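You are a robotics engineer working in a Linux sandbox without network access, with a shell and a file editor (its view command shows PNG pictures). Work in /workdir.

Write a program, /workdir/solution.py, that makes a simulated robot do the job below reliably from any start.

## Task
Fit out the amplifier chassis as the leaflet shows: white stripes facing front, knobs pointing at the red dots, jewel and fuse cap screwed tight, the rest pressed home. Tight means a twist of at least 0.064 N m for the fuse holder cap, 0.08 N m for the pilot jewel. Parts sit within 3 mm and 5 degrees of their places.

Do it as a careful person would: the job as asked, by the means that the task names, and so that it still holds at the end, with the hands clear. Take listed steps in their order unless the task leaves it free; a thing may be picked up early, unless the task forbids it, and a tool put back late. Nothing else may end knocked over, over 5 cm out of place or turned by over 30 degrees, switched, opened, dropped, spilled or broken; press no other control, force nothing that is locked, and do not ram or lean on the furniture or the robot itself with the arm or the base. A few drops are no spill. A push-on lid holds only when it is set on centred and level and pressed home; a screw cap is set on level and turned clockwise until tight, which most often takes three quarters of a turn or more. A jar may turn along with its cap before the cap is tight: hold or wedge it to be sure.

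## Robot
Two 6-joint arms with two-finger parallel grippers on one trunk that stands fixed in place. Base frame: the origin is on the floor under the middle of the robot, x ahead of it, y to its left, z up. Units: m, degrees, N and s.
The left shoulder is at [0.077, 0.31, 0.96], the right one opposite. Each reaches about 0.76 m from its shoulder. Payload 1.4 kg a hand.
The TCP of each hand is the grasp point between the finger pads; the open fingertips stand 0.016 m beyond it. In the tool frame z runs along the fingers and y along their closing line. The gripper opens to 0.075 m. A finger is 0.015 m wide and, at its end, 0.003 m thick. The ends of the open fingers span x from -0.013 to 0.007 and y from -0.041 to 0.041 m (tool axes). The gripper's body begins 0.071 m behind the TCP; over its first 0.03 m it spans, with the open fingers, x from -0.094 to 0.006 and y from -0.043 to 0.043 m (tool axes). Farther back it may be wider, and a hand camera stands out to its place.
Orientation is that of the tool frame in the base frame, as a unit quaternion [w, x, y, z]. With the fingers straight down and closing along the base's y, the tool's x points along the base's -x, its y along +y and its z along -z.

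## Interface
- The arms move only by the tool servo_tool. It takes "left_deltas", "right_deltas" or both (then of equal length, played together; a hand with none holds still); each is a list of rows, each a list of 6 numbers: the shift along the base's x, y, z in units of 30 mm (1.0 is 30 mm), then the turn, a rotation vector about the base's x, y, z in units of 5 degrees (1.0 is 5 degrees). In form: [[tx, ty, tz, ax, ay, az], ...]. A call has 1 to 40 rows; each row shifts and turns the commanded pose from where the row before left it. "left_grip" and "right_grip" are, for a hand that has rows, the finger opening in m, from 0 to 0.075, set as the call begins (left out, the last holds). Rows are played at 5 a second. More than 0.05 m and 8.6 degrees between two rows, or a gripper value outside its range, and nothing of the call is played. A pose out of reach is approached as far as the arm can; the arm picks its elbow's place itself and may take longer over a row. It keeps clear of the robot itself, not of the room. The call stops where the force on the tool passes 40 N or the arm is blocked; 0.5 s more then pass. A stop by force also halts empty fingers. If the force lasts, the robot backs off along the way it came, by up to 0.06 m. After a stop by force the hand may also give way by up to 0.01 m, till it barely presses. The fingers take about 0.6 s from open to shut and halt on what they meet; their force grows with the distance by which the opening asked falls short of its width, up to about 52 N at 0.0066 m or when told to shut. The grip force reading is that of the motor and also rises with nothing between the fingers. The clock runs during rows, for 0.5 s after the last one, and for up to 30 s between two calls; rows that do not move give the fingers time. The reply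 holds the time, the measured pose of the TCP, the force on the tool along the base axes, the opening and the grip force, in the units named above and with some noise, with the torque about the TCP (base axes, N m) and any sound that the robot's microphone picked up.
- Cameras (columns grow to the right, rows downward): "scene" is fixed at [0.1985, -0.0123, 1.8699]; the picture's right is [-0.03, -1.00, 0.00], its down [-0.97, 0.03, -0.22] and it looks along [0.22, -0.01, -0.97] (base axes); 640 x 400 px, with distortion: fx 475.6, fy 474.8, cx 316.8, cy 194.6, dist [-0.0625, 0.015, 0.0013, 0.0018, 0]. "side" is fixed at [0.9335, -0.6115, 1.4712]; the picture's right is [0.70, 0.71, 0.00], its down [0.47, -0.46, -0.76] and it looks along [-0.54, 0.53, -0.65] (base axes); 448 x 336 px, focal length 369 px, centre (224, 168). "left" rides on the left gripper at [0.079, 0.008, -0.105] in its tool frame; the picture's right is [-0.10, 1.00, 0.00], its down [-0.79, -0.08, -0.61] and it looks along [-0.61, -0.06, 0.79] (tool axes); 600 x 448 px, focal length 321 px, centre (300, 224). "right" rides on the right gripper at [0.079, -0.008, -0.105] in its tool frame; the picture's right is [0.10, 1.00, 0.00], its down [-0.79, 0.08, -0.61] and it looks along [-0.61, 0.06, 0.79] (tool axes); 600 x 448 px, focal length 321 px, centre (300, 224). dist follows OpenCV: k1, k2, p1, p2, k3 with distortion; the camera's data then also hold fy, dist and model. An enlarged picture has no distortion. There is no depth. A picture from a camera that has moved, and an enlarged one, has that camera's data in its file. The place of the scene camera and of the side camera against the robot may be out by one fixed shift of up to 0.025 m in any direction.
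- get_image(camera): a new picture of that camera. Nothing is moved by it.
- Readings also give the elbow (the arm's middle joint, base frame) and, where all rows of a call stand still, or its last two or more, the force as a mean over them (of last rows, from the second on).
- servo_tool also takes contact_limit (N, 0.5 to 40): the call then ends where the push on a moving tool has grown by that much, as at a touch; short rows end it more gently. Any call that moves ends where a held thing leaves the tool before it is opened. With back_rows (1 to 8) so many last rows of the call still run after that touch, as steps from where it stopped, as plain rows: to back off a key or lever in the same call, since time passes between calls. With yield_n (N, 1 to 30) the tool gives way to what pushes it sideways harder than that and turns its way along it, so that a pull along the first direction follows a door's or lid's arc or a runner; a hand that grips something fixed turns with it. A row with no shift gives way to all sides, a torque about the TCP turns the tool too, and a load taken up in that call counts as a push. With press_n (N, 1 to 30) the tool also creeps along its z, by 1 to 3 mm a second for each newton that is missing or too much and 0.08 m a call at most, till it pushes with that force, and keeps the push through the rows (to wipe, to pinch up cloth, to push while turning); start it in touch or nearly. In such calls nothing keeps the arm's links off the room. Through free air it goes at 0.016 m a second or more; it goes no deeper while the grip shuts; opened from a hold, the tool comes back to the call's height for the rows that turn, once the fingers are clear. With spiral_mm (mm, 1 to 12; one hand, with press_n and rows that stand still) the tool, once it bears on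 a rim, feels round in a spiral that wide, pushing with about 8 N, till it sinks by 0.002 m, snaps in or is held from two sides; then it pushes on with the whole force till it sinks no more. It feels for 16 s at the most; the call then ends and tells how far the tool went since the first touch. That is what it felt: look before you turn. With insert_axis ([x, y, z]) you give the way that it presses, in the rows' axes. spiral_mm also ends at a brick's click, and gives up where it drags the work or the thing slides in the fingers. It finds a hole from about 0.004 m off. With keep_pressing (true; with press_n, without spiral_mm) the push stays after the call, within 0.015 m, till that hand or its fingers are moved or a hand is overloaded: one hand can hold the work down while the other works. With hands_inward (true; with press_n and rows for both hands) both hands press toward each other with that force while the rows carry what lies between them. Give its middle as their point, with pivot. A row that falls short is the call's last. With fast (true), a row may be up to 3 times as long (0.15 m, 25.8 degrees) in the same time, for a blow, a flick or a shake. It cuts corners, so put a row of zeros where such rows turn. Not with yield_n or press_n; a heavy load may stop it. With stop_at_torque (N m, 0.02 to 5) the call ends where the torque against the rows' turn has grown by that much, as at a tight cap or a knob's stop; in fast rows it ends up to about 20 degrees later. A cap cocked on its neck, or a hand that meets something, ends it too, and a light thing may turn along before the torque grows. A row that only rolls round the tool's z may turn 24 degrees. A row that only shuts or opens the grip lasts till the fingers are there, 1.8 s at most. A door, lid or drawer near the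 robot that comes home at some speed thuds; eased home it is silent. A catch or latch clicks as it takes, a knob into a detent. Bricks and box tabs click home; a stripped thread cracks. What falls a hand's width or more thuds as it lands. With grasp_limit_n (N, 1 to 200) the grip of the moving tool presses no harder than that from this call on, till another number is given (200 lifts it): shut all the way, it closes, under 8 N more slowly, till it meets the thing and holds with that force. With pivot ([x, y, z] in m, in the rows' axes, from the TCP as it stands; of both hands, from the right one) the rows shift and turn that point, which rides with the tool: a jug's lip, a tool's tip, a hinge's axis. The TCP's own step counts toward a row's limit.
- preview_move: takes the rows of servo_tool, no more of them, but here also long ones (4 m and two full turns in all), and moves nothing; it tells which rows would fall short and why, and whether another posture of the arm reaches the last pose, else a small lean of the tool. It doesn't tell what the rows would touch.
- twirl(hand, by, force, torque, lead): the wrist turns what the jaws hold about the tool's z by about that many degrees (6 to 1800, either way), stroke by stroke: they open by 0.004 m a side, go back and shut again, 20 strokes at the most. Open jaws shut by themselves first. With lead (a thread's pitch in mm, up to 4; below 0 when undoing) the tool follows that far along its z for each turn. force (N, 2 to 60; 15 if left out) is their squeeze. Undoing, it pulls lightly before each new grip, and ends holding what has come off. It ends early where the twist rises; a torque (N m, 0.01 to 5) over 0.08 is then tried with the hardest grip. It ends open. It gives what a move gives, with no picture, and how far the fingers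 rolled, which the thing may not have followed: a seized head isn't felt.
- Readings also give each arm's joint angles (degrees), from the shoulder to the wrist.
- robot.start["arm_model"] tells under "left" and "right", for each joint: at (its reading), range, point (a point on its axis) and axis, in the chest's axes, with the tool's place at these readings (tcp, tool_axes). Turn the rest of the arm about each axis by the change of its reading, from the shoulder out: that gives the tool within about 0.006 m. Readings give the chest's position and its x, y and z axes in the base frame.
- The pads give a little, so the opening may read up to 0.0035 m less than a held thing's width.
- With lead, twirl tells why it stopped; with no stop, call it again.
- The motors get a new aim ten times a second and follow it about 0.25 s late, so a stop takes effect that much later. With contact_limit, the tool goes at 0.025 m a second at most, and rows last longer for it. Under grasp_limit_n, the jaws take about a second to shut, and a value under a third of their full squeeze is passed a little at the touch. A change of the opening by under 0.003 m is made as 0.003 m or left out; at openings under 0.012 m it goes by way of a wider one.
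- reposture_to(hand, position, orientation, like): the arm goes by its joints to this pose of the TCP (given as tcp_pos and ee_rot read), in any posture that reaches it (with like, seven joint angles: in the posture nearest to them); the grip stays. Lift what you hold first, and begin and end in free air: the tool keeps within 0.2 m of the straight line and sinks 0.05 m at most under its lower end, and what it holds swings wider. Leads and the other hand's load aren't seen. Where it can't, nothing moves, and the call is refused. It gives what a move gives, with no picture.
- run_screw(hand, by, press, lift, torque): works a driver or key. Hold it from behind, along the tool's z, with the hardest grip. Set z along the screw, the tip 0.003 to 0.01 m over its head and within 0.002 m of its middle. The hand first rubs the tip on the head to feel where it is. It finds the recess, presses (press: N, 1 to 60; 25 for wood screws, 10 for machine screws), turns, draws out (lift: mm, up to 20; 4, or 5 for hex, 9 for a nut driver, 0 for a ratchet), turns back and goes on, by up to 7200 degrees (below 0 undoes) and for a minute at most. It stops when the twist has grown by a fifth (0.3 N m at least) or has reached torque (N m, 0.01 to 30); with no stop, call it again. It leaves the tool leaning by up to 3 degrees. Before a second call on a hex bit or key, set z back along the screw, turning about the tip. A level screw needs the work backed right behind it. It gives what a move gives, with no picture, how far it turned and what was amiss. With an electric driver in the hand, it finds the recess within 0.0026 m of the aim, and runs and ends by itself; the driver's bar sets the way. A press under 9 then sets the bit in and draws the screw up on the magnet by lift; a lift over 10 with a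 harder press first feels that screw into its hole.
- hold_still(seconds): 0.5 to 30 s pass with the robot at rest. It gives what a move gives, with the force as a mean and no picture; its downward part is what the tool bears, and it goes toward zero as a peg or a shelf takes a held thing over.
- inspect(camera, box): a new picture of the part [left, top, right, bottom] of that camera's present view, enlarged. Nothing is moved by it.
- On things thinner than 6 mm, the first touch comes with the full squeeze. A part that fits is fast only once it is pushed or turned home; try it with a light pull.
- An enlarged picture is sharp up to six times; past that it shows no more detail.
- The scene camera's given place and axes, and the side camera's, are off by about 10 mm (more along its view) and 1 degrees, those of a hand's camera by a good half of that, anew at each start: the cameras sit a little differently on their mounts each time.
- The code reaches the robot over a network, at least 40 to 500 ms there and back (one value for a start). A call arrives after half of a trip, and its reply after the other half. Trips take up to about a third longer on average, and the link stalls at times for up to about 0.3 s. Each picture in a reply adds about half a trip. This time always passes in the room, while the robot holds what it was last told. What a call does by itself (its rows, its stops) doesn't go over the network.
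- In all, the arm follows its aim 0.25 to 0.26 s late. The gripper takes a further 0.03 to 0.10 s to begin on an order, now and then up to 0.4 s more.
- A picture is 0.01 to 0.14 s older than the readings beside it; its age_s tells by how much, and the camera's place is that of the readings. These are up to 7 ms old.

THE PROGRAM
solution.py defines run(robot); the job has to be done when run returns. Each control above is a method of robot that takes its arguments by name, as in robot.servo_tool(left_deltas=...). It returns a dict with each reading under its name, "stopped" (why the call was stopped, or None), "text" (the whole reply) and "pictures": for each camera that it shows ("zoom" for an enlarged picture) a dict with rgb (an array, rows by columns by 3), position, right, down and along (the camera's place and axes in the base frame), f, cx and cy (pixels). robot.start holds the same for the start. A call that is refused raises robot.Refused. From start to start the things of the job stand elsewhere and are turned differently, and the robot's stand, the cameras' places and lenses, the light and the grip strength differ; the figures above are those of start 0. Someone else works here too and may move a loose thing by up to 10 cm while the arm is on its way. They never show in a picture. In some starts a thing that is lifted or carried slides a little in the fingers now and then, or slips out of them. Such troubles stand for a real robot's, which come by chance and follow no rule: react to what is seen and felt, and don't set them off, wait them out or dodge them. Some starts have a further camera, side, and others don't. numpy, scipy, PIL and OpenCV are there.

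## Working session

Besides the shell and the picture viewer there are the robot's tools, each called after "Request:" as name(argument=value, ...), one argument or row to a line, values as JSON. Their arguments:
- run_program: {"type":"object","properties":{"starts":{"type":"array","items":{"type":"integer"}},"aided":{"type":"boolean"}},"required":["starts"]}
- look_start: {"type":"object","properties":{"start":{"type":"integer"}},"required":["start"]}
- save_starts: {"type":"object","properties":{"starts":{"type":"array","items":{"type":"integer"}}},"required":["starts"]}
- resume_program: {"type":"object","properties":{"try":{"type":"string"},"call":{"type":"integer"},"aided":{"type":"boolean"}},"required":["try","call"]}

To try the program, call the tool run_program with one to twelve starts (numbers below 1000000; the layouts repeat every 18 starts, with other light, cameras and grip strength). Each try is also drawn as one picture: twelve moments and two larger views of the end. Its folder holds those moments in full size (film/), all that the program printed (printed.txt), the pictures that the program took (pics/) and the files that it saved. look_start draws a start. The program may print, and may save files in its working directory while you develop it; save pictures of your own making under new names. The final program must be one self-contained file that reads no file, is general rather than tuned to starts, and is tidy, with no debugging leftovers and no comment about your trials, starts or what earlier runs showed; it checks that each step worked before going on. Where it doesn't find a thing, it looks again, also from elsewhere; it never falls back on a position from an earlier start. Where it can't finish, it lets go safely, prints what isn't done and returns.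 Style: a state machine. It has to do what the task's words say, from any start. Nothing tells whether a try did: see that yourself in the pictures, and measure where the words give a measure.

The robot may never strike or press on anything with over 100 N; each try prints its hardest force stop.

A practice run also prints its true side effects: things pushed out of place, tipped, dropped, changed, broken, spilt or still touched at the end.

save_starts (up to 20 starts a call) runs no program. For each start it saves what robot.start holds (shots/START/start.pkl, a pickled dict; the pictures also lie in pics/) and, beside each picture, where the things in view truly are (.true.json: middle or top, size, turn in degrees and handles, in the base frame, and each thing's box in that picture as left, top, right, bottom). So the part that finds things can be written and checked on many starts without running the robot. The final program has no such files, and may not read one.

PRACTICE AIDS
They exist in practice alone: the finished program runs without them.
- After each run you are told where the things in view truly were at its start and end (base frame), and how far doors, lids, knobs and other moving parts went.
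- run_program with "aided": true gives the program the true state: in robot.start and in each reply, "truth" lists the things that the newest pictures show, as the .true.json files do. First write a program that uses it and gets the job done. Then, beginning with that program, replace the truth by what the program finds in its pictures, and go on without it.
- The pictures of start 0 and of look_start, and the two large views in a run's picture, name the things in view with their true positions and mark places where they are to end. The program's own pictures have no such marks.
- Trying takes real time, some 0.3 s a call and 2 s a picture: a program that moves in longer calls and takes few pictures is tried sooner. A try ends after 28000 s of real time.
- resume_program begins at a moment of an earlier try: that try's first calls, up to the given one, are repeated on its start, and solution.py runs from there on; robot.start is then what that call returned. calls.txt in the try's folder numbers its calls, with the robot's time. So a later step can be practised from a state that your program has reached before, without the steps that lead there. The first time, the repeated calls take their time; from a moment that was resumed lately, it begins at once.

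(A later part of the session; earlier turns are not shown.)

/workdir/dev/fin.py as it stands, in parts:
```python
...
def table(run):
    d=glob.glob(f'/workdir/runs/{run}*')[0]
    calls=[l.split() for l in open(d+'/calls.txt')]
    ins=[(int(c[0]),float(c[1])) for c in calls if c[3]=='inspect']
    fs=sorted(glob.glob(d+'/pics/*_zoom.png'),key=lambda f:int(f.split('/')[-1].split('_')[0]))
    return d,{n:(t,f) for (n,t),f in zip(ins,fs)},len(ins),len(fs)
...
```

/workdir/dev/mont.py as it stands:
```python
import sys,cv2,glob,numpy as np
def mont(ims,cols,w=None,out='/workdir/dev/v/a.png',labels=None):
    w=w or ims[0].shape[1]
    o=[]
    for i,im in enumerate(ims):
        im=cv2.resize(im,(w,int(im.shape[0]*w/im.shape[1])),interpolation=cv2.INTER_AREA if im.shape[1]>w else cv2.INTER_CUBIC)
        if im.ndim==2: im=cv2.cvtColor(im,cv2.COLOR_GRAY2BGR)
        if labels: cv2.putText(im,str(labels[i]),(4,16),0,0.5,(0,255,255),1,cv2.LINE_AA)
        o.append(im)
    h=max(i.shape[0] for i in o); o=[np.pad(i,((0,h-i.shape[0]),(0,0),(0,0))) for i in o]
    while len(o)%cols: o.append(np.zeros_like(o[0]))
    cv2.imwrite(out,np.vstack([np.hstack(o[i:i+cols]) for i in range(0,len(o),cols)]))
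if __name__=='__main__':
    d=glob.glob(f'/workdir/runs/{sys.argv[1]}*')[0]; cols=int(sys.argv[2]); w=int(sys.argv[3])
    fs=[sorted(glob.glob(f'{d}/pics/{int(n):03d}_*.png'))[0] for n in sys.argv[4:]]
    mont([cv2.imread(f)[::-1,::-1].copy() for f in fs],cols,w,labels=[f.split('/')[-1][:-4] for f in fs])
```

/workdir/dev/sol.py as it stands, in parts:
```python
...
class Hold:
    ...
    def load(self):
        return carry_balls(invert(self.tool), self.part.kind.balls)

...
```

Request:
run_program(
  starts=[208,209,210,211,212,213,214,215,216,217,218,219],
)

```text
start 208: the program ran to its end; ended at 2355 s after 1304 calls; force stops 0; side effects: none; picture: runs/064_start208/film.png
truly, at the start (base frame, m): mains fuse middle [0.463, -0.195, 0.761], turned -90.0 degrees; rectifier tube middle [0.611, 0.515, 0.759], turned 77.0 degrees; power tube middle [0.656, 0.267, 0.755], turned -55.0 degrees; power tube middle [0.503, 0.31, 0.791], turned -90.0 degrees; preamp tube middle [0.339, 0.358, 0.75], turned -90.0 degrees; preamp tube middle [0.469, 0.482, 0.75], turned -130.0 degrees; preamp tube middle [0.369, 0.462, 0.75], turned 179.0 degrees; tube shield middle [0.682, -0.169, 0.754], turned -116.0 degrees; tube shield middle [0.603, -0.148, 0.754], turned 92.0 degrees; tube shield middle [0.58, -0.335, 0.769], turned 137.0 degrees; can capacitor middle [0.503, 0.4, 0.786], turned -90.0 degrees; pilot bulb middle [0.463, -0.275, 0.76], turned -90.0 degrees; fuse holder cap middle [0.384, -0.215, 0.766], turned -27.0 degrees; pilot jewel middle [0.407, -0.314, 0.768], turned 36.0 degrees; pointer knob middle [0.525, -0.195, 0.765], turned -90.0 degrees; pointer knob middle [0.525, -0.255, 0.765], turned -90.0 degrees
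truly, at the end (base frame, m): rectifier tube middle [0.645, 0.1, 0.854], turned -90.0 degrees; power tube middle [0.645, -0.024, 0.844], turned -89.0 degrees; power tube middle [0.645, 0.038, 0.844], turned -89.0 degrees; preamp tube middle [0.583, -0.056, 0.829], turned -167.0 degrees; preamp tube middle [0.583, 0.07, 0.829], turned 174.0 degrees; preamp tube middle [0.583, 0.007, 0.829], turned -133.0 degrees; tube shield middle [0.583, 0.007, 0.83], turned 138.0 degrees; tube shield middle [0.583, -0.056, 0.83], turned -16.0 degrees; tube shield middle [0.583, 0.07, 0.83], turned -176.0 degrees; can capacitor middle [0.573, 0.175, 0.839], turned -89.0 degrees; pilot bulb middle [0.523, 0.125, 0.812], turned -94.0 degrees; fuse holder cap middle [0.517, 0.2, 0.812], turned 26.0 degrees; pilot jewel middle [0.523, 0.125, 0.818], turned -176.0 degrees; pointer knob middle [0.525, -0.086, 0.81], turned -91.0 degrees; pointer knob middle [0.525, -0.024, 0.81], turned -91.0 degrees; pointer knob middle [0.525, 0.038, 0.81], turned -91.0 degrees
The chassis is fitted out.

start 209: the program ran to its end; ended at 1825 s after 1229 calls; force stops 0; side effects: none; picture: runs/064_start209/film.png
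truly, at the start (base frame, m): mains fuse middle [0.463, -0.295, 0.761], turned -90.0 degrees; rectifier tube middle [0.583, 0.3, 0.801], turned -90.0 degrees; power tube middle [0.671, 0.213, 0.755], turned 180.0 degrees; power tube middle [0.503, 0.21, 0.791], turned -90.0 degrees; preamp tube middle [0.537, 0.376, 0.75], turned -135.0 degrees; preamp tube middle [0.468, 0.388, 0.75], turned 76.0 degrees; preamp tube middle [0.383, 0.364, 0.75], turned 100.0 degrees; tube shield middle [0.665, -0.357, 0.754], turned -138.0 degrees; tube shield middle [0.657, -0.308, 0.753], turned -86.0 degrees; tube shield middle [0.327, -0.424, 0.761], turned -142.0 degrees; can capacitor middle [0.503, 0.3, 0.786], turned -90.0 degrees; pilot bulb middle [0.463, -0.375, 0.76], turned -90.0 degrees; fuse holder cap middle [0.403, -0.315, 0.766], turned -90.0 degrees; pilot jewel middle [0.389, -0.385, 0.767], turned -115.0 degrees; pointer knob middle [0.525, -0.295, 0.765], turned -90.0 degrees; pointer knob middle [0.525, -0.355, 0.765], turned -90.0 degrees
truly, at the end (base frame, m): rectifier tube middle [0.645, 0.0, 0.854], turned -89.0 degrees; power tube middle [0.645, -0.124, 0.844], turned -90.0 degrees; power tube middle [0.645, -0.062, 0.844], turned -90.0 degrees; preamp tube middle [0.583, -0.156, 0.829], turned 123.0 degrees; preamp tube middle [0.583, -0.03, 0.829], turned 170.0 degrees; preamp tube middle [0.583, -0.093, 0.829], turned 161.0 degrees; tube shield middle [0.583, -0.093, 0.83], turned 135.0 degrees; tube shield middle [0.583, -0.156, 0.83], turned -148.0 degrees; tube shield middle [0.583, -0.03, 0.83], turned -167.0 degrees; can capacitor middle [0.573, 0.075, 0.839], turned -90.0 degrees; pilot bulb middle [0.523, 0.025, 0.812], turned 168.0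 degrees; fuse holder cap middle [0.517, 0.1, 0.812], turned 14.0 degrees; pilot jewel middle [0.523, 0.025, 0.818], turned -176.0 degrees; pointer knob middle [0.525, -0.062, 0.81], turned -92.0 degrees; pointer knob middle [0.525, -0.124, 0.81], turned -91.0 degrees; pointer knob middle [0.525, -0.186, 0.81], turned -89.0 degrees
The chassis is fitted out.

start 210: the program ran to its end; ended at 2032 s after 1202 calls; force stops 0; side effects: none; picture: runs/064_start210/film.png
truly, at the start (base frame, m): mains fuse middle [0.45, -0.297, 0.761], turned -88.0 degrees; rectifier tube middle [0.568, 0.299, 0.801], turned -89.0 degrees; power tube middle [0.68, 0.229, 0.755], turned -6.0 degrees; power tube middle [0.49, 0.207, 0.791], turned -89.0 degrees; preamp tube middle [0.502, 0.379, 0.75], turned 45.0 degrees; preamp tube middle [0.392, 0.378, 0.75], turned -27.0 degrees; preamp tube middle [0.322, 0.253, 0.75], turned 77.0 degrees; tube shield middle [0.683, -0.355, 0.754], turned 135.0 degrees; tube shield middle [0.605, -0.346, 0.77], turned -168.0 degrees; tube shield middle [0.342, -0.295, 0.77], turned -171.0 degrees; can capacitor middle [0.488, 0.297, 0.786], turned -89.0 degrees; pilot bulb middle [0.453, -0.377, 0.76], turned -88.0 degrees; fuse holder cap middle [0.391, -0.319, 0.766], turned -88.0 degrees; pilot jewel middle [0.393, -0.404, 0.772], turned -88.0 degrees; pointer knob middle [0.513, -0.295, 0.765], turned -88.0 degrees; pointer knob middle [0.514, -0.355, 0.765], turned -88.0 degrees
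truly, at the end (base frame, m): rectifier tube middle [0.645, 0.0, 0.854], turned -90.0 degrees; power tube middle [0.645, -0.124, 0.844], turned -90.0 degrees; power tube middle [0.645, -0.062, 0.844], turned -91.0 degrees; preamp tube middle [0.583, -0.093, 0.829], turned 101.0 degrees; preamp tube middle [0.583, -0.156, 0.829], turned -82.0 degrees; preamp tube middle [0.583, -0.03, 0.829], turned -175.0 degrees; tube shield middle [0.583, -0.156, 0.83], turned -85.0 degrees; tube shield middle [0.583, -0.093, 0.83], turned 4.0 degrees; tube shield middle [0.583, -0.03, 0.83], turned -139.0 degrees; can capacitor middle [0.573, 0.075, 0.839], turned -90.0 degrees; pilot bulb middle [0.523, 0.025, 0.812], turned 164.0 degrees; fuse holder cap middle [0.517, 0.1, 0.812], turned -119.0 degrees; pilot jewel middle [0.523, 0.025, 0.818], turned -87.0 degrees; pointer knob middle [0.525, -0.062, 0.81], turned -90.0 degrees; pointer knob middle [0.525, -0.124, 0.81], turned -91.0 degrees; pointer knob middle [0.525, -0.186, 0.81], turned -89.0 degrees
The chassis is fitted out.

start 211: the program ran to its end; ended at 2140 s after 1252 calls; force stops 0; side effects: none; picture: runs/064_start211/film.png
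truly, at the start (base frame, m): mains fuse middle [0.463, -0.195, 0.761], turned -90.0 degrees; rectifier tube middle [0.451, 0.47, 0.758], turned -4.0 degrees; power tube middle [0.665, 0.356, 0.755], turned -175.0 degrees; power tube middle [0.508, 0.311, 0.791], turned -87.0 degrees; preamp tube middle [0.367, 0.465, 0.75], turned 151.0 degrees; preamp tube middle [0.416, 0.351, 0.779], turned -87.0 degrees; preamp tube middle [0.325, 0.303, 0.75], turned -141.0 degrees; tube shield middle [0.649, -0.26, 0.754], turned -87.0 degrees; tube shield middle [0.659, -0.185, 0.754], turned -74.0 degrees; tube shield middle [0.574, -0.324, 0.77], turned 132.0 degrees; can capacitor middle [0.503, 0.401, 0.786], turned -87.0 degrees; pilot bulb middle [0.463, -0.275, 0.76], turned -90.0 degrees; fuse holder cap middle [0.403, -0.215, 0.766], turned -90.0 degrees; pilot jewel middle [0.403, -0.3, 0.772], turned -90.0 degrees; pointer knob middle [0.525, -0.195, 0.765], turned -90.0 degrees; pointer knob middle [0.506, -0.248, 0.765], turned 6.0 degrees
truly, at the end (base frame, m): mains fuse middle [0.516, 0.2, 0.802], turned -50.0 degrees; rectifier tube middle [0.645, 0.1, 0.854], turned -90.0 degrees; power tube middle [0.645, -0.024, 0.844], turned -90.0 degrees; power tube middle [0.645, 0.038, 0.844], turned -89.0 degrees; preamp tube middle [0.583, 0.007, 0.829], turned -129.0 degrees; preamp tube middle [0.583, 0.07, 0.829], turned -60.0 degrees; preamp tube middle [0.583, -0.056, 0.829], turned -150.0 degrees; tube shield middle [0.583, 0.007, 0.83], turned 112.0 degrees; tube shield middle [0.583, -0.056, 0.83], turned -166.0 degrees; tube shield middle [0.583, 0.07, 0.83], turned 161.0 degrees; can capacitor middle [0.573, 0.175, 0.839], turned -91.0 degrees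; pilot bulb middle [0.523, 0.125, 0.812], turned -7.0 degrees; fuse holder cap middle [0.517, 0.2, 0.812], turned -34.0 degrees; pilot jewel middle [0.523, 0.125, 0.818], turned 15.0 degrees; pointer knob middle [0.525, -0.024, 0.81], turned -91.0 degrees; pointer knob middle [0.525, -0.086, 0.81], turned -91.0 degrees
The chassis is fitted out.

start 212: the program ran to its end; ended at 1855 s after 1214 calls; force stops 0; side effects: none; picture: runs/064_start212/film.png
truly, at the start (base frame, m): mains fuse middle [0.463, -0.195, 0.761], turned -90.0 degrees; rectifier tube middle [0.395, 0.481, 0.758], turned -10.0 degrees; power tube middle [0.648, 0.305, 0.755], turned 165.0 degrees; power tube middle [0.483, 0.297, 0.791], turned -90.0 degrees; preamp tube middle [0.573, 0.464, 0.75], turned 179.0 degrees; preamp tube middle [0.394, 0.342, 0.779], turned -90.0 degrees; preamp tube middle [0.393, 0.282, 0.779], turned -90.0 degrees; tube shield middle [0.652, -0.255, 0.753], turned -30.0 degrees; tube shield middle [0.595, -0.208, 0.77], turned 103.0 degrees; tube shield middle [0.637, -0.333, 0.768], turned -77.0 degrees; can capacitor middle [0.484, 0.387, 0.786], turned -90.0 degrees; pilot bulb middle [0.463, -0.275, 0.76], turned -90.0 degrees; fuse holder cap middle [0.403, -0.215, 0.766], turned -90.0 degrees; pilot jewel middle [0.403, -0.3, 0.772], turned -90.0 degrees; pointer knob middle [0.525, -0.195, 0.765], turned -90.0 degrees; pointer knob middle [0.525, -0.255, 0.765], turned -90.0 degrees
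truly, at the end (base frame, m): rectifier tube middle [0.645, 0.1, 0.854], turned -90.0 degrees; power tube middle [0.645, -0.024, 0.844], turned -91.0 degrees; power tube middle [0.645, 0.038, 0.844], turned -90.0 degrees; preamp tube middle [0.583, -0.056, 0.829], turned 166.0 degrees; preamp tube middle [0.583, 0.07, 0.829], turned -60.0 degrees; preamp tube middle [0.583, 0.007, 0.829], turned -60.0 degrees; tube shield middle [0.583, -0.056, 0.83], turned 178.0 degrees; tube shield middle [0.583, 0.007, 0.83], turned 158.0 degrees; tube shield middle [0.583, 0.07, 0.83], turned -179.0 degrees; can capacitor middle [0.573, 0.175, 0.839], turned -89.0 degrees; fuse holder cap middle [0.517, 0.2, 0.812], turned -35.0 degrees; pilot jewel middle [0.523, 0.125, 0.818], turned 14.0 degrees; pointer knob middle [0.525, -0.086, 0.81], turned -91.0 degrees; pointer knob middle [0.525, -0.024, 0.81], turned -91.0 degrees; pointer knob middle [0.525, 0.038, 0.81], turned -91.0 degrees
The chassis is fitted out.

start 213: the program ran to its end; ended at 1755 s after 1241 calls; force stops 0; side effects: none; picture: runs/064_start213/film.png
truly, at the start (base frame, m): mains fuse middle [0.449, -0.207, 0.761], turned -87.0 degrees; rectifier tube middle [0.39, 0.478, 0.758], turned -3.0 degrees; power tube middle [0.583, 0.31, 0.791], turned -90.0 degrees; power tube middle [0.503, 0.31, 0.791], turned -90.0 degrees; preamp tube middle [0.324, 0.427, 0.75], turned 170.0 degrees; preamp tube middle [0.474, 0.478, 0.75], turned 117.0 degrees; preamp tube middle [0.413, 0.295, 0.779], turned -90.0 degrees; tube shield middle [0.601, -0.217, 0.77], turned -2.0 degrees; tube shield middle [0.578, -0.259, 0.787], turned -87.0 degrees; tube shield middle [0.625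, -0.417, 0.754], turned 107.0 degrees; can capacitor middle [0.503, 0.4, 0.786], turned -90.0 degrees; pilot bulb middle [0.454, -0.286, 0.76], turned -87.0 degrees; fuse holder cap middle [0.391, -0.23, 0.766], turned -87.0 degrees; pilot jewel middle [0.396, -0.315, 0.772], turned -87.0 degrees; pointer knob middle [0.512, -0.203, 0.765], turned -87.0 degrees; pointer knob middle [0.515, -0.263, 0.765], turned -87.0 degrees
truly, at the end (base frame, m): rectifier tube middle [0.645, 0.1, 0.854], turned -90.0 degrees; power tube middle [0.645, -0.024, 0.844], turned -90.0 degrees; power tube middle [0.645, 0.038, 0.844], turned -91.0 degrees; preamp tube middle [0.583, 0.007, 0.829], turned -156.0 degrees; preamp tube middle [0.583, -0.056, 0.829], turned 76.0 degrees; preamp tube middle [0.583, 0.07, 0.829], turned -157.0 degrees; tube shield middle [0.583, 0.007, 0.83], turned 170.0 degrees; tube shield middle [0.583, 0.07, 0.83], turned -88.0 degrees; tube shield middle [0.583, -0.056, 0.83], turned -120.0 degrees; can capacitor middle [0.573, 0.175, 0.839], turned -90.0 degrees; fuse holder cap middle [0.517, 0.2, 0.812], turned -34.0 degrees; pilot jewel middle [0.523, 0.125, 0.818], turned -66.0 degrees; pointer knob middle [0.525, 0.038, 0.81], turned -91.0 degrees; pointer knob middle [0.525, -0.024, 0.81], turned -91.0 degrees; pointer knob middle [0.525, -0.086, 0.81], turned -90.0 degrees
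The chassis is fitted out.

start 214: the program ran to its end; ended at 2065 s after 1228 calls; force stops 0; side effects: none; picture: runs/064_start214/film.png
truly, at the start (base frame, m): mains fuse middle [0.463, -0.195, 0.761], turned -90.0 degrees; rectifier tube middle [0.576, 0.489, 0.758], turned 22.0 degrees; power tube middle [0.707, 0.327, 0.755], turned 37.0 degrees; power tube middle [0.499, 0.308, 0.791], turned -90.0 degrees; preamp tube middle [0.439, 0.468, 0.75], turned 71.0 degrees; preamp tube middle [0.382, 0.468, 0.75], turned 55.0 degrees; preamp tube middle [0.409, 0.293, 0.779], turned -90.0 degrees; tube shield middle [0.682, -0.266, 0.754], turned 114.0 degrees; tube shield middle [0.593, -0.222, 0.77], turned 4.0 degrees; tube shield middle [0.579, -0.333, 0.769], turned 130.0 degrees; can capacitor middle [0.499, 0.398, 0.786], turned -90.0 degrees; pilot bulb middle [0.463, -0.275, 0.76], turned -90.0 degrees; fuse holder cap middle [0.403, -0.215, 0.766], turned -90.0 degrees; pilot jewel middle [0.403, -0.3, 0.772], turned -90.0 degrees; pointer knob middle [0.525, -0.195, 0.765], turned -90.0 degrees; pointer knob middle [0.525, -0.255, 0.765], turned -90.0 degrees
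truly, at the end (base frame, m): mains fuse middle [0.517, 0.199, 0.802], turned -68.0 degrees; rectifier tube middle [0.645, 0.1, 0.854], turned -89.0 degrees; power tube middle [0.645, -0.024, 0.844], turned -89.0 degrees; power tube middle [0.645, 0.038, 0.844], turned -89.0 degrees; preamp tube middle [0.583, -0.056, 0.829], turned -164.0 degrees; preamp tube middle [0.583, 0.007, 0.829], turned 163.0 degrees; preamp tube middle [0.583, 0.07, 0.829], turned -169.0 degrees; tube shield middle [0.583, -0.056, 0.83], turned 134.0 degrees; tube shield middle [0.583, 0.07, 0.83], turned 177.0 degrees; tube shield middle [0.583, 0.007, 0.83], turned 167.0 degrees; can capacitor middle [0.573, 0.175, 0.839], turned -91.0 degrees; fuse holder cap middle [0.517, 0.2, 0.812], turned -34.0 degrees; pilot jewel middle [0.523, 0.125, 0.818], turned 5.0 degrees; pointer knob middle [0.525, -0.024, 0.81], turned -91.0 degrees; pointer knob middle [0.525, 0.038, 0.81], turned -91.0 degrees; pointer knob middle [0.525, -0.086, 0.81], turned -91.0 degrees
The chassis is fitted out.

start 215: the program ran to its end; ended at 1991 s after 1211 calls; force stops 0; side effects: none; picture: runs/064_start215/film.png
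truly, at the start (base frame, m): mains fuse middle [0.462, -0.296, 0.761], turned -94.0 degrees; rectifier tube middle [0.6, 0.386, 0.758], turned -25.0 degrees; power tube middle [0.666, 0.196, 0.756], turned 80.0 degrees; power tube middle [0.503, 0.21, 0.791], turned -90.0 degrees; preamp tube middle [0.496, 0.363, 0.75], turned 166.0 degrees; preamp tube middle [0.332, 0.187, 0.75], turned 168.0 degrees; preamp tube middle [0.375, 0.372, 0.75], turned 93.0 degrees; tube shield middle [0.678, -0.265, 0.754], turned -140.0 degrees; tube shield middle [0.572, -0.326, 0.77], turned -96.0 degrees; tube shield middle [0.384, -0.559, 0.754], turned -108.0 degrees; can capacitor middle [0.503, 0.3, 0.786], turned -90.0 degrees; pilot bulb middle [0.456, -0.376, 0.76], turned -94.0 degrees; fuse holder cap middle [0.382, -0.312, 0.766], turned 124.0 degrees; pilot jewel middle [0.395, -0.397, 0.772], turned -94.0 degrees; pointer knob middle [0.524, -0.3, 0.765], turned -94.0 degrees; pointer knob middle [0.52, -0.36, 0.765], turned -94.0 degrees
truly, at the end (base frame, m): rectifier tube middle [0.645, 0.0, 0.854], turned -90.0 degrees; power tube middle [0.645, -0.124, 0.844], turned -90.0 degrees; power tube middle [0.645, -0.062, 0.844], turned -90.0 degrees; preamp tube middle [0.583, -0.156, 0.829], turned -145.0 degrees; preamp tube middle [0.583, -0.03, 0.829], turned 164.0 degrees; preamp tube middle [0.583, -0.093, 0.829], turned -120.0 degrees; tube shield middle [0.583, -0.156, 0.83], turned -170.0 degrees; tube shield middle [0.583, -0.093, 0.83], turned 134.0 degrees; tube shield middle [0.583, -0.03, 0.83], turned 39.0 degrees; can capacitor middle [0.573, 0.075, 0.839], turned -90.0 degrees; fuse holder cap middle [0.517, 0.1, 0.812], turned 106.0 degrees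; pilot jewel middle [0.523, 0.025, 0.818], turned 3.0 degrees; pointer knob middle [0.525, -0.062, 0.81], turned -91.0 degrees; pointer knob middle [0.525, -0.124, 0.81], turned -91.0 degrees; pointer knob middle [0.525, -0.186, 0.81], turned -90.0 degrees
The chassis is fitted out.

start 216: the program ran to its end; ended at 1880 s after 1192 calls; force stops 0; side effects: none; picture: runs/064_start216/film.png
truly, at the start (base frame, m): mains fuse middle [0.463, -0.195, 0.761], turned -90.0 degrees; rectifier tube middle [0.415, 0.473, 0.758], turned -171.0 degrees; power tube middle [0.681, 0.33, 0.755], turned -14.0 degrees; power tube middle [0.503, 0.31, 0.791], turned -90.0 degrees; preamp tube middle [0.413, 0.415, 0.779], turned -90.0 degrees; preamp tube middle [0.339, 0.452, 0.75], turned 62.0 degrees; preamp tube middle [0.636, 0.457, 0.75], turned 100.0 degrees; tube shield middle [0.597, -0.23, 0.77], turned -65.0 degrees; tube shield middle [0.695, -0.286, 0.754], turned 127.0 degrees; tube shield middle [0.472, -0.409, 0.754], turned 22.0 degrees; can capacitor middle [0.503, 0.4, 0.786], turned -90.0 degrees; pilot bulb middle [0.463, -0.275, 0.76], turned -90.0 degrees; fuse holder cap middle [0.388, -0.233, 0.766], turned 76.0 degrees; pilot jewel middle [0.403, -0.3, 0.772], turned -90.0 degrees; pointer knob middle [0.525, -0.195, 0.765], turned -90.0 degrees; pointer knob middle [0.525, -0.255, 0.765], turned -90.0 degrees
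truly, at the end (base frame, m): rectifier tube middle [0.645, 0.1, 0.854], turned -90.0 degrees; power tube middle [0.645, -0.024, 0.844], turned -90.0 degrees; power tube middle [0.645, 0.038, 0.844], turned -89.0 degrees; preamp tube middle [0.583, 0.07, 0.829], turned -169.0 degrees; preamp tube middle [0.583, 0.007, 0.829], turned -176.0 degrees; preamp tube middle [0.583, -0.056, 0.829], turned -160.0 degrees; tube shield middle [0.583, 0.07, 0.83], turned 126.0 degrees; tube shield middle [0.583, 0.007, 0.83], turned -148.0 degrees; tube shield middle [0.583, -0.056, 0.83], turned -96.0 degrees; can capacitor middle [0.573, 0.175, 0.839], turned -90.0 degrees; fuse holder cap middle [0.517, 0.2, 0.812], turned 132.0 degrees; pilot jewel middle [0.523, 0.125, 0.818], turned -106.0 degrees; pointer knob middle [0.525, -0.086, 0.81], turned -91.0 degrees; pointer knob middle [0.525, -0.024, 0.81], turned -91.0 degrees; pointer knob middle [0.525, 0.038, 0.81], turned -90.0 degrees
The chassis is fitted out.

start 217: the program ran to its end; ended at 2657 s after 1492 calls; force stops 0; side effects: none; picture: runs/064_start217/film.png
truly, at the start (base frame, m): mains fuse middle [0.463, -0.245, 0.761], turned -90.0 degrees; rectifier tube middle [0.611, 0.492, 0.759], turned -83.0 degrees; power tube middle [0.687, 0.291, 0.755], turned 169.0 degrees; power tube middle [0.503, 0.26, 0.791], turned -90.0 degrees; preamp tube middle [0.336, 0.335, 0.75], turned -102.0 degrees; preamp tube middle [0.486, 0.441, 0.75], turned 138.0 degrees; preamp tube middle [0.442, 0.44, 0.75], turned 171.0 degrees; tube shield middle [0.685, -0.276, 0.754], turned -159.0 degrees; tube shield middle [0.615, -0.224, 0.769], turned 2.0 degrees; tube shield middle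 [0.582, -0.418, 0.754], turned 9.0 degrees; can capacitor middle [0.503, 0.35, 0.786], turned -90.0 degrees; pilot bulb middle [0.463, -0.325, 0.76], turned -90.0 degrees; fuse holder cap middle [0.422, -0.263, 0.766], turned -90.0 degrees; pilot jewel middle [0.406, -0.334, 0.767], turned 64.0 degrees; pointer knob middle [0.525, -0.245, 0.765], turned -90.0 degrees; pointer knob middle [0.525, -0.305, 0.765], turned -90.0 degrees
truly, at the end (base frame, m): rectifier tube middle [0.645, 0.05, 0.854], turned -90.0 degrees; power tube middle [0.645, -0.074, 0.844], turned -90.0 degrees; power tube middle [0.645, -0.012, 0.844], turned -90.0 degrees; preamp tube middle [0.583, -0.106, 0.829], turned 150.0 degrees; preamp tube middle [0.583, -0.043, 0.829], turned 109.0 degrees; preamp tube middle [0.583, 0.02, 0.829], turned -176.0 degrees; tube shield middle [0.583, -0.043, 0.83], turned 177.0 degrees; tube shield middle [0.583, 0.02, 0.83], turned 153.0 degrees; tube shield middle [0.583, -0.106, 0.83], turned -159.0 degrees; can capacitor middle [0.573, 0.125, 0.839], turned -92.0 degrees; fuse holder cap middle [0.517, 0.15, 0.812], turned -2.0 degrees; pilot jewel middle [0.523, 0.075, 0.818], turned -118.0 degrees; pointer knob middle [0.525, -0.074, 0.81], turned -91.0 degrees; pointer knob middle [0.525, -0.012, 0.81], turned -91.0 degrees; pointer knob middle [0.525, -0.136, 0.81], turned -90.0 degrees
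The chassis is fitted out.

start 218: the program ran to its end; ended at 1906 s after 1210 calls; force stops 0; side effects: none; picture: runs/064_start218/film.png
truly, at the start (base frame, m): rectifier tube middle [0.561, 0.368, 0.794], turned 51.0 degrees; power tube middle [0.672, 0.161, 0.755], turned -107.0 degrees; power tube middle [0.503, 0.21, 0.791], turned -90.0 degrees; preamp tube middle [0.427, 0.388, 0.75], turned 134.0 degrees; preamp tube middle [0.488, 0.373, 0.75], turned -176.0 degrees; preamp tube middle [0.638, 0.373, 0.75], turned 11.0 degrees; tube shield middle [0.685, -0.347, 0.753], turned -1.0 degrees; tube shield middle [0.629, -0.366, 0.765], turned -38.0 degrees; tube shield middle [0.542, -0.525, 0.754], turned 45.0 degrees; can capacitor middle [0.503, 0.3, 0.786], turned -90.0 degrees; pilot bulb middle [0.453, -0.376, 0.76], turned -94.0 degrees; fuse holder cap middle [0.397, -0.312, 0.766], turned -94.0 degrees; pilot jewel middle [0.389, -0.412, 0.767], turned 118.0 degrees; pointer knob middle [0.521, -0.3, 0.765], turned -94.0 degrees; pointer knob middle [0.517, -0.36, 0.765], turned -94.0 degrees; pointer knob middle [0.513, -0.42, 0.765], turned -94.0 degrees
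truly, at the end (base frame, m): rectifier tube middle [0.645, 0.0, 0.854], turned -90.0 degrees; power tube middle [0.645, -0.124, 0.844], turned -90.0 degrees; power tube middle [0.645, -0.062, 0.844], turned -90.0 degrees; preamp tube middle [0.583, -0.03, 0.829], turned 161.0 degrees; preamp tube middle [0.583, -0.156, 0.829], turned -88.0 degrees; preamp tube middle [0.583, -0.093, 0.829], turned -27.0 degrees; tube shield middle [0.583, -0.156, 0.83], turned 143.0 degrees; tube shield middle [0.583, -0.093, 0.83], turned -105.0 degrees; tube shield middle [0.583, -0.03, 0.83], turned 161.0 degrees; can capacitor middle [0.573, 0.075, 0.839], turned -90.0 degrees; fuse holder cap middle [0.517, 0.1, 0.812], turned 12.0 degrees; pilot jewel middle [0.523, 0.025, 0.818], turned -153.0 degrees; pointer knob middle [0.525, -0.186, 0.81], turned -91.0 degrees; pointer knob middle [0.525, -0.062, 0.81], turned -91.0 degrees; pointer knob middle [0.525, -0.124, 0.81], turned -91.0 degrees
The chassis is fitted out.

start 219: the program ran to its end; ended at 2287 s after 1384 calls; force stops 0; side effects: none; picture: runs/064_start219/film.png
truly, at the start (base frame, m): mains fuse middle [0.463, -0.095, 0.761], turned -90.0 degrees; rectifier tube middle [0.512, 0.578, 0.758], turned 173.0 degrees; power tube middle [0.694, 0.427, 0.755], turned -90.0 degrees; power tube middle [0.503, 0.41, 0.791], turned -90.0 degrees; preamp tube middle [0.336, 0.547, 0.75], turned -123.0 degrees; preamp tube middle [0.413, 0.455, 0.779], turned -90.0 degrees; preamp tube middle [0.339, 0.383, 0.75], turned -90.0 degrees; tube shield middle [0.62, -0.046, 0.753], turned 93.0 degrees; tube shield middle [0.605, -0.133, 0.769], turned 90.0 degrees; tube shield middle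 [0.635, -0.215, 0.769], turned -59.0 degrees; can capacitor middle [0.503, 0.5, 0.786], turned -90.0 degrees; pilot bulb middle [0.463, -0.175, 0.76], turned -90.0 degrees; fuse holder cap middle [0.387, -0.115, 0.766], turned -67.0 degrees; pilot jewel middle [0.405, -0.185, 0.767], turned -107.0 degrees; pointer knob middle [0.525, -0.095, 0.765], turned -90.0 degrees; pointer knob middle [0.525, -0.155, 0.765], turned -90.0 degrees
truly, at the end (base frame, m): mains fuse middle [0.517, 0.3, 0.802], turned -31.0 degrees; rectifier tube middle [0.645, 0.2, 0.854], turned -90.0 degrees; power tube middle [0.645, 0.076, 0.844], turned -90.0 degrees; power tube middle [0.645, 0.138, 0.844], turned -91.0 degrees; preamp tube middle [0.583, 0.107, 0.829], turned -129.0 degrees; preamp tube middle [0.583, 0.17, 0.829], turned -147.0 degrees; preamp tube middle [0.583, 0.044, 0.829], turned -134.0 degrees; tube shield middle [0.583, 0.044, 0.83], turned 158.0 degrees; tube shield middle [0.583, 0.107, 0.83], turned 174.0 degrees; tube shield middle [0.583, 0.17, 0.83], turned 155.0 degrees; can capacitor middle [0.573, 0.275, 0.84], turned -91.0 degrees; pilot bulb middle [0.523, 0.225, 0.812], turned -52.0 degrees; fuse holder cap middle [0.517, 0.3, 0.812], turned -161.0 degrees; pilot jewel middle [0.523, 0.225, 0.818], turned 131.0 degrees; pointer knob middle [0.526, 0.138, 0.81], turned -89.0 degrees; pointer knob middle [0.525, 0.014, 0.81], turned -91.0 degrees
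The chassis is fitted out.
```

```bash
cd /workdir && cmp solution.py dev/final_064.py && echo same; ls runs/064_start217 runs/064_start217/film | head -40; head -5 runs/064_start217/calls.txt | cut -c1-250; grep -c . runs/064_start217/calls.txt; grep -i -c "snap" runs/064_start217/calls.txt; cat dev/fin.py | head -40
```

```text
same
runs/064_start217:
calls.txt
film
film.png
pics
printed.txt
solution.py

runs/064_start217/film:
00_0s.png
01_53s.png
02_141s.png
03_255s.png
04_401s.png
05_613s.png
06_913s.png
07_1124s.png
08_1396s.png
09_1828s.png
10_2259s.png
11_2657s.png
1 3.4 s servo_tool
2 7.0 s servo_tool
3 7.2 s inspect
4 7.4 s inspect
5 7.7 s inspect
1492
0
"""pictures of a final-build run by call number: fin.py run cols width call..."""
import sys,glob,json,cv2,numpy as np
sys.path.insert(0,'/workdir/dev')
from mont import mont
def table(run):
    d=glob.glob(f'/workdir/runs/{run}*')[0]
    calls=[l.split() for l in open(d+'/calls.txt')]
    ins=[(int(c[0]),float(c[1])) for c in calls if c[3]=='inspect']
    fs=sorted(glob.glob(d+'/pics/*_zoom.png'),key=lambda f:int(f.split('/')[-1].split('_')[0]))
    return d,{n:(t,f) for (n,t),f in zip(ins,fs)},len(ins),len(fs)
if __name__=='__main__':
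    d,T,a,b=table(sys.argv[1]); print(a,b)
    ns=[int(n) for n in sys.argv[4:] if int(n) in T]
    ims=[]
    for n in ns:
        j=json.load(open(T[n][1][:-4]+'.json')); im=cv2.imread(T[n][1])
        if j['down'][2]>0 or (abs(j['down'][2])<.35 and j['down'][0]>0): im=im[::-1,::-1].copy()
        ims.append(im)
    mont(ims,int(sys.argv[2]),int(sys.argv[3]),labels=[f'{n} t={T[n][0]:.0f}' for n in ns])
```

View /workdir/runs/064_start217/film.png

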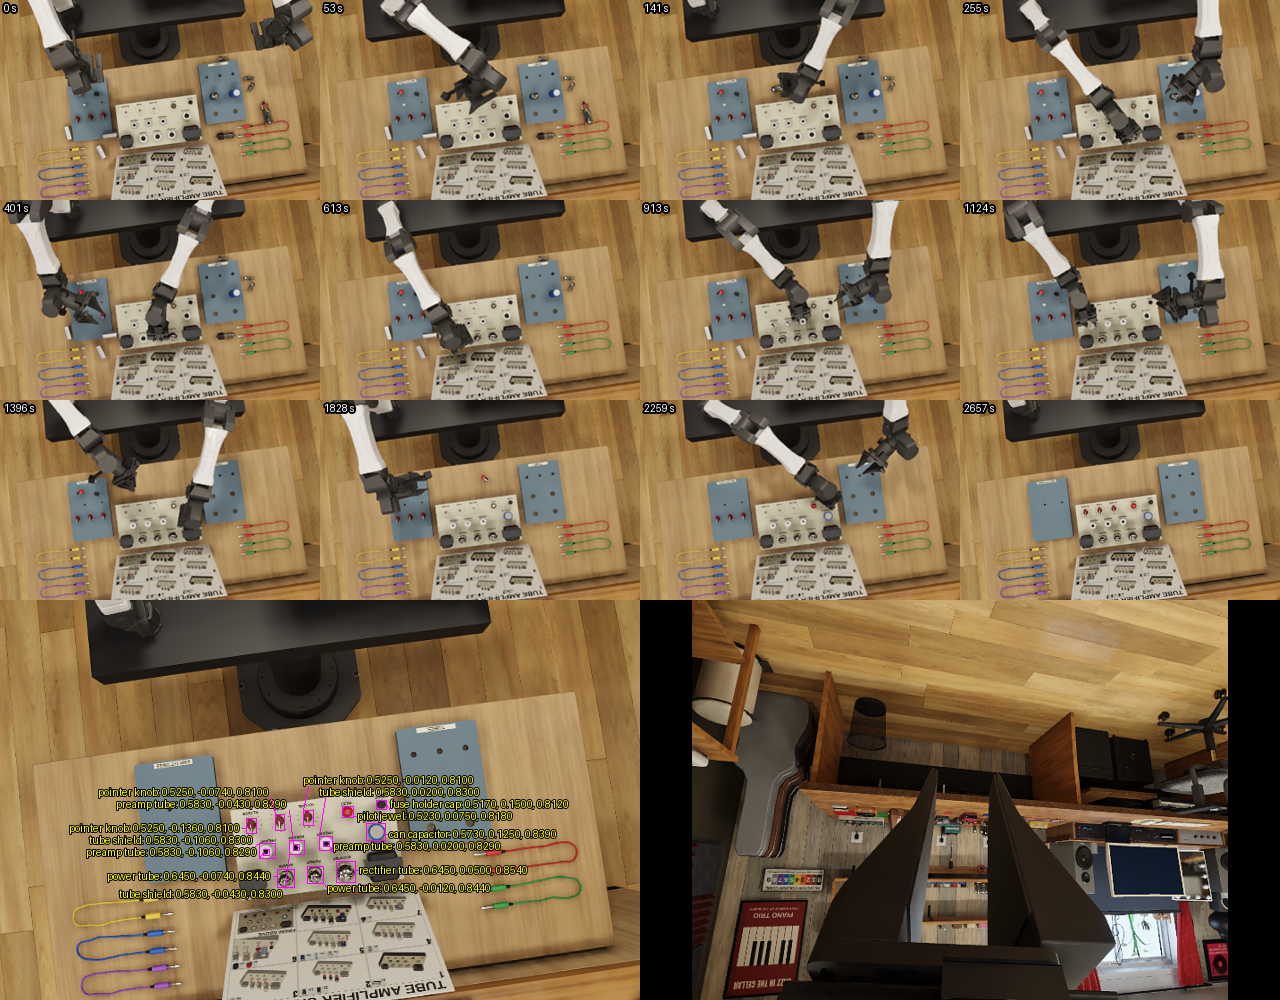

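```bash
cd /workdir/dev && cat mont.py | head -20; cat > hid.py <<'EOF'
"""for each try of a final run: the capacitor's last inspection is after fuse+bulb and before the caps; show looks at holder/pilot"""
import sys,glob,json,cv2,numpy as np
import fin
from mont import mont
YC={208:.05,209:-.05,210:-.05,211:.05,212:.05,213:.05,214:.05,215:-.05,216:.05,217:0,218:-.05,219:.15}
ims=[];lab=[]
for st,yc in YC.items():
    d,T,_,_=fin.table(f'064_start{st}')
    rows=[]
    for n,(t,f) in T.items():
        j=json.load(open(f[:-4]+'.json')); p=np.array(j['position'])
        if p[2]>1.4: continue
        def off(x):
            v=np.array(x)-p; z=v@j['along']
            if z<.05: return 9,0,0
            u=j['f']*(v@j['right'])/z+j['cx']; w=j['f']*(v@j['down'])/z+j['cy']
            return np.hypot(u-300,w-224)*z/j['f'],600*z/j['f'],p
        rows.append((n,t,f,j,off((.517,yc+.15,.803)),off((.523,yc+.075,.812)),off((.573,yc+.125,.839))))
    cap=[r[0] for r in rows if r[6][0]<.022 and r[6][1]<.2]
    for k,name in ((5,'bulb'),(4,'fuse')):
        c=[r for r in rows if r[k][0]<.025 and r[k][1]<.11]
        first_fuse=min([r[0] for r in rows if r[4][0]<.025 and r[4][1]<.11])
        if name=='bulb': c=[r for r in c if r[0]<first_fuse]
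        else:
            lim=min(n for n in cap if n>first_fuse+8); c=[r for r in c if r[0]<lim]
        if not c: print(st,name,'none'); continue
        r=c[-1]; im=cv2.imread(r[2]); j=r[3]
        ang=np.degrees(np.arctan2(j['right'][2],-j['down'][2]))
        im=cv2.warpAffine(im,cv2.getRotationMatrix2D((300,224),ang,1),(600,448))
        ims.append(im); lab.append(f'{st} {name} t={r[1]:.0f}')
mont(ims,6,260,labels=lab)
EOF
python3 hid.py 2>&1 | tail
```

```text
import sys,cv2,glob,numpy as np
def mont(ims,cols,w=None,out='/workdir/dev/v/a.png',labels=None):
    w=w or ims[0].shape[1]
    o=[]
    for i,im in enumerate(ims):
        im=cv2.resize(im,(w,int(im.shape[0]*w/im.shape[1])),interpolation=cv2.INTER_AREA if im.shape[1]>w else cv2.INTER_CUBIC)
        if im.ndim==2: im=cv2.cvtColor(im,cv2.COLOR_GRAY2BGR)
        if labels: cv2.putText(im,str(labels[i]),(4,16),0,0.5,(0,255,255),1,cv2.LINE_AA)
        o.append(im)
    h=max(i.shape[0] for i in o); o=[np.pad(i,((0,h-i.shape[0]),(0,0),(0,0))) for i in o]
    while len(o)%cols: o.append(np.zeros_like(o[0]))
    cv2.imwrite(out,np.vstack([np.hstack(o[i:i+cols]) for i in range(0,len(o),cols)]))
if __name__=='__main__':
    d=glob.glob(f'/workdir/runs/{sys.argv[1]}*')[0]; cols=int(sys.argv[2]); w=int(sys.argv[3])
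    fs=[sorted(glob.glob(f'{d}/pics/{int(n):03d}_*.png'))[0] for n in sys.argv[4:]]
    mont([cv2.imread(f)[::-1,::-1].copy() for f in fs],cols,w,labels=[f.split('/')[-1][:-4] for f in fs])
```

View /workdir/dev/v/a.png

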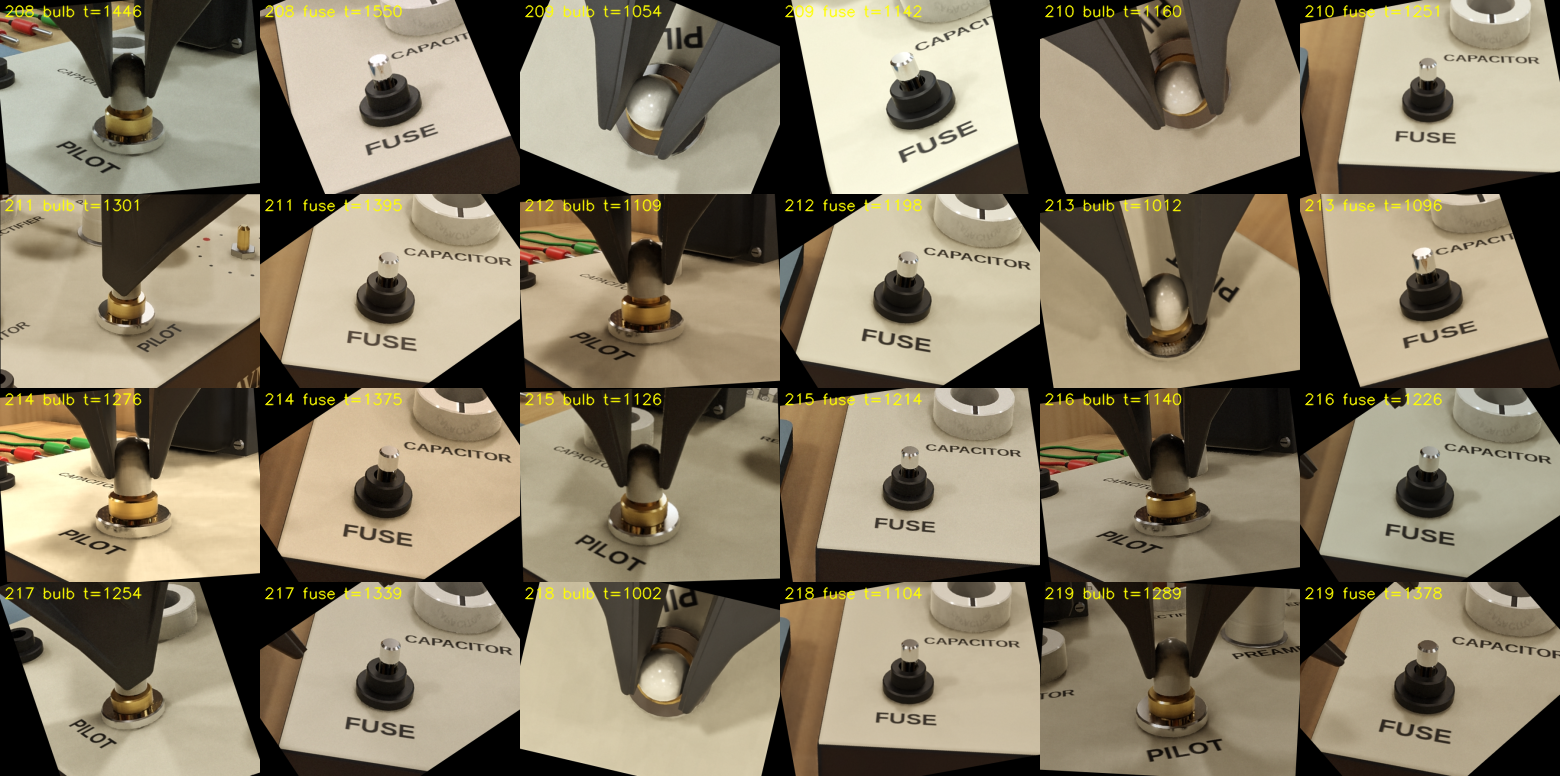

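```bash
cd /workdir && cmp solution.py runs/064_start219/solution.py && echo "identical to the tested file"; grep -n -E "DEV|[^.]trace\(|record\(|open\(|pickle|truth|imwrite|TODO|runs/|start[0-9]" solution.py | head; grep -n -E "^(import|from) " solution.py; grep -n "print(" solution.py; grep -n -A22 "def resists" solution.py | cut -c1-150; cat runs/064_start2*/printed.txt | sort | uniq -c
```

```text
identical to the tested file
7:import base64
8:import zlib
9:from contextlib import suppress
10:from dataclasses import dataclass, field
11:from itertools import islice
13:import cv2
14:import numpy as np
15:from scipy.optimize import least_squares
2569:        print("Not done: " + ", ".join(undone) if undone else "The chassis is fitted out.")
1828:    def resists(self, pose, stroke):
1829-        """Turns the part on till its twist rises; tells whether it did so at once."""
1830-        try:
1831-            self.swing(pose, 0, stroke, 2, stop_at_torque=SCREW_TORQUE)
1832-        except Stopped as stop:
1833-            return "torque" in str(stop) and abs(wrap(heading(self.pose) - heading(pose))) < 25 * DEG
1834-        return False
1835-
1836-    def press(self, forces=(16, 21, 26, 31, 36, 41)):
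1837-        """Pushes the part down, harder each time; tells whether it snapped in."""
1838-        q, foot, snaps = self.arm.q, self.pose[:3, 3], self.arm.snaps
1839-        for force in forces:
1840-            try:
1841-                self.arm.shove(q, force, foot)
1842-            except Stopped:
1843-                break
1844-            if self.arm.snaps > snaps:
1845-                break
1846-        return self.arm.snaps > snaps
1847-
1848-    def stays_put(self):
1849-        """Whether the part stands a light pull; it is set back down in any case."""
1850-        pose, self.slack = self.pose, 0.0
     12 The chassis is fitted out.
```

```bash
cd /workdir && grep -n -E "^SCREW_(TORQUE|GRIP)" solution.py
```

```text
1684:SCREW_GRIP, SCREW_TORQUE = 30, .11
```

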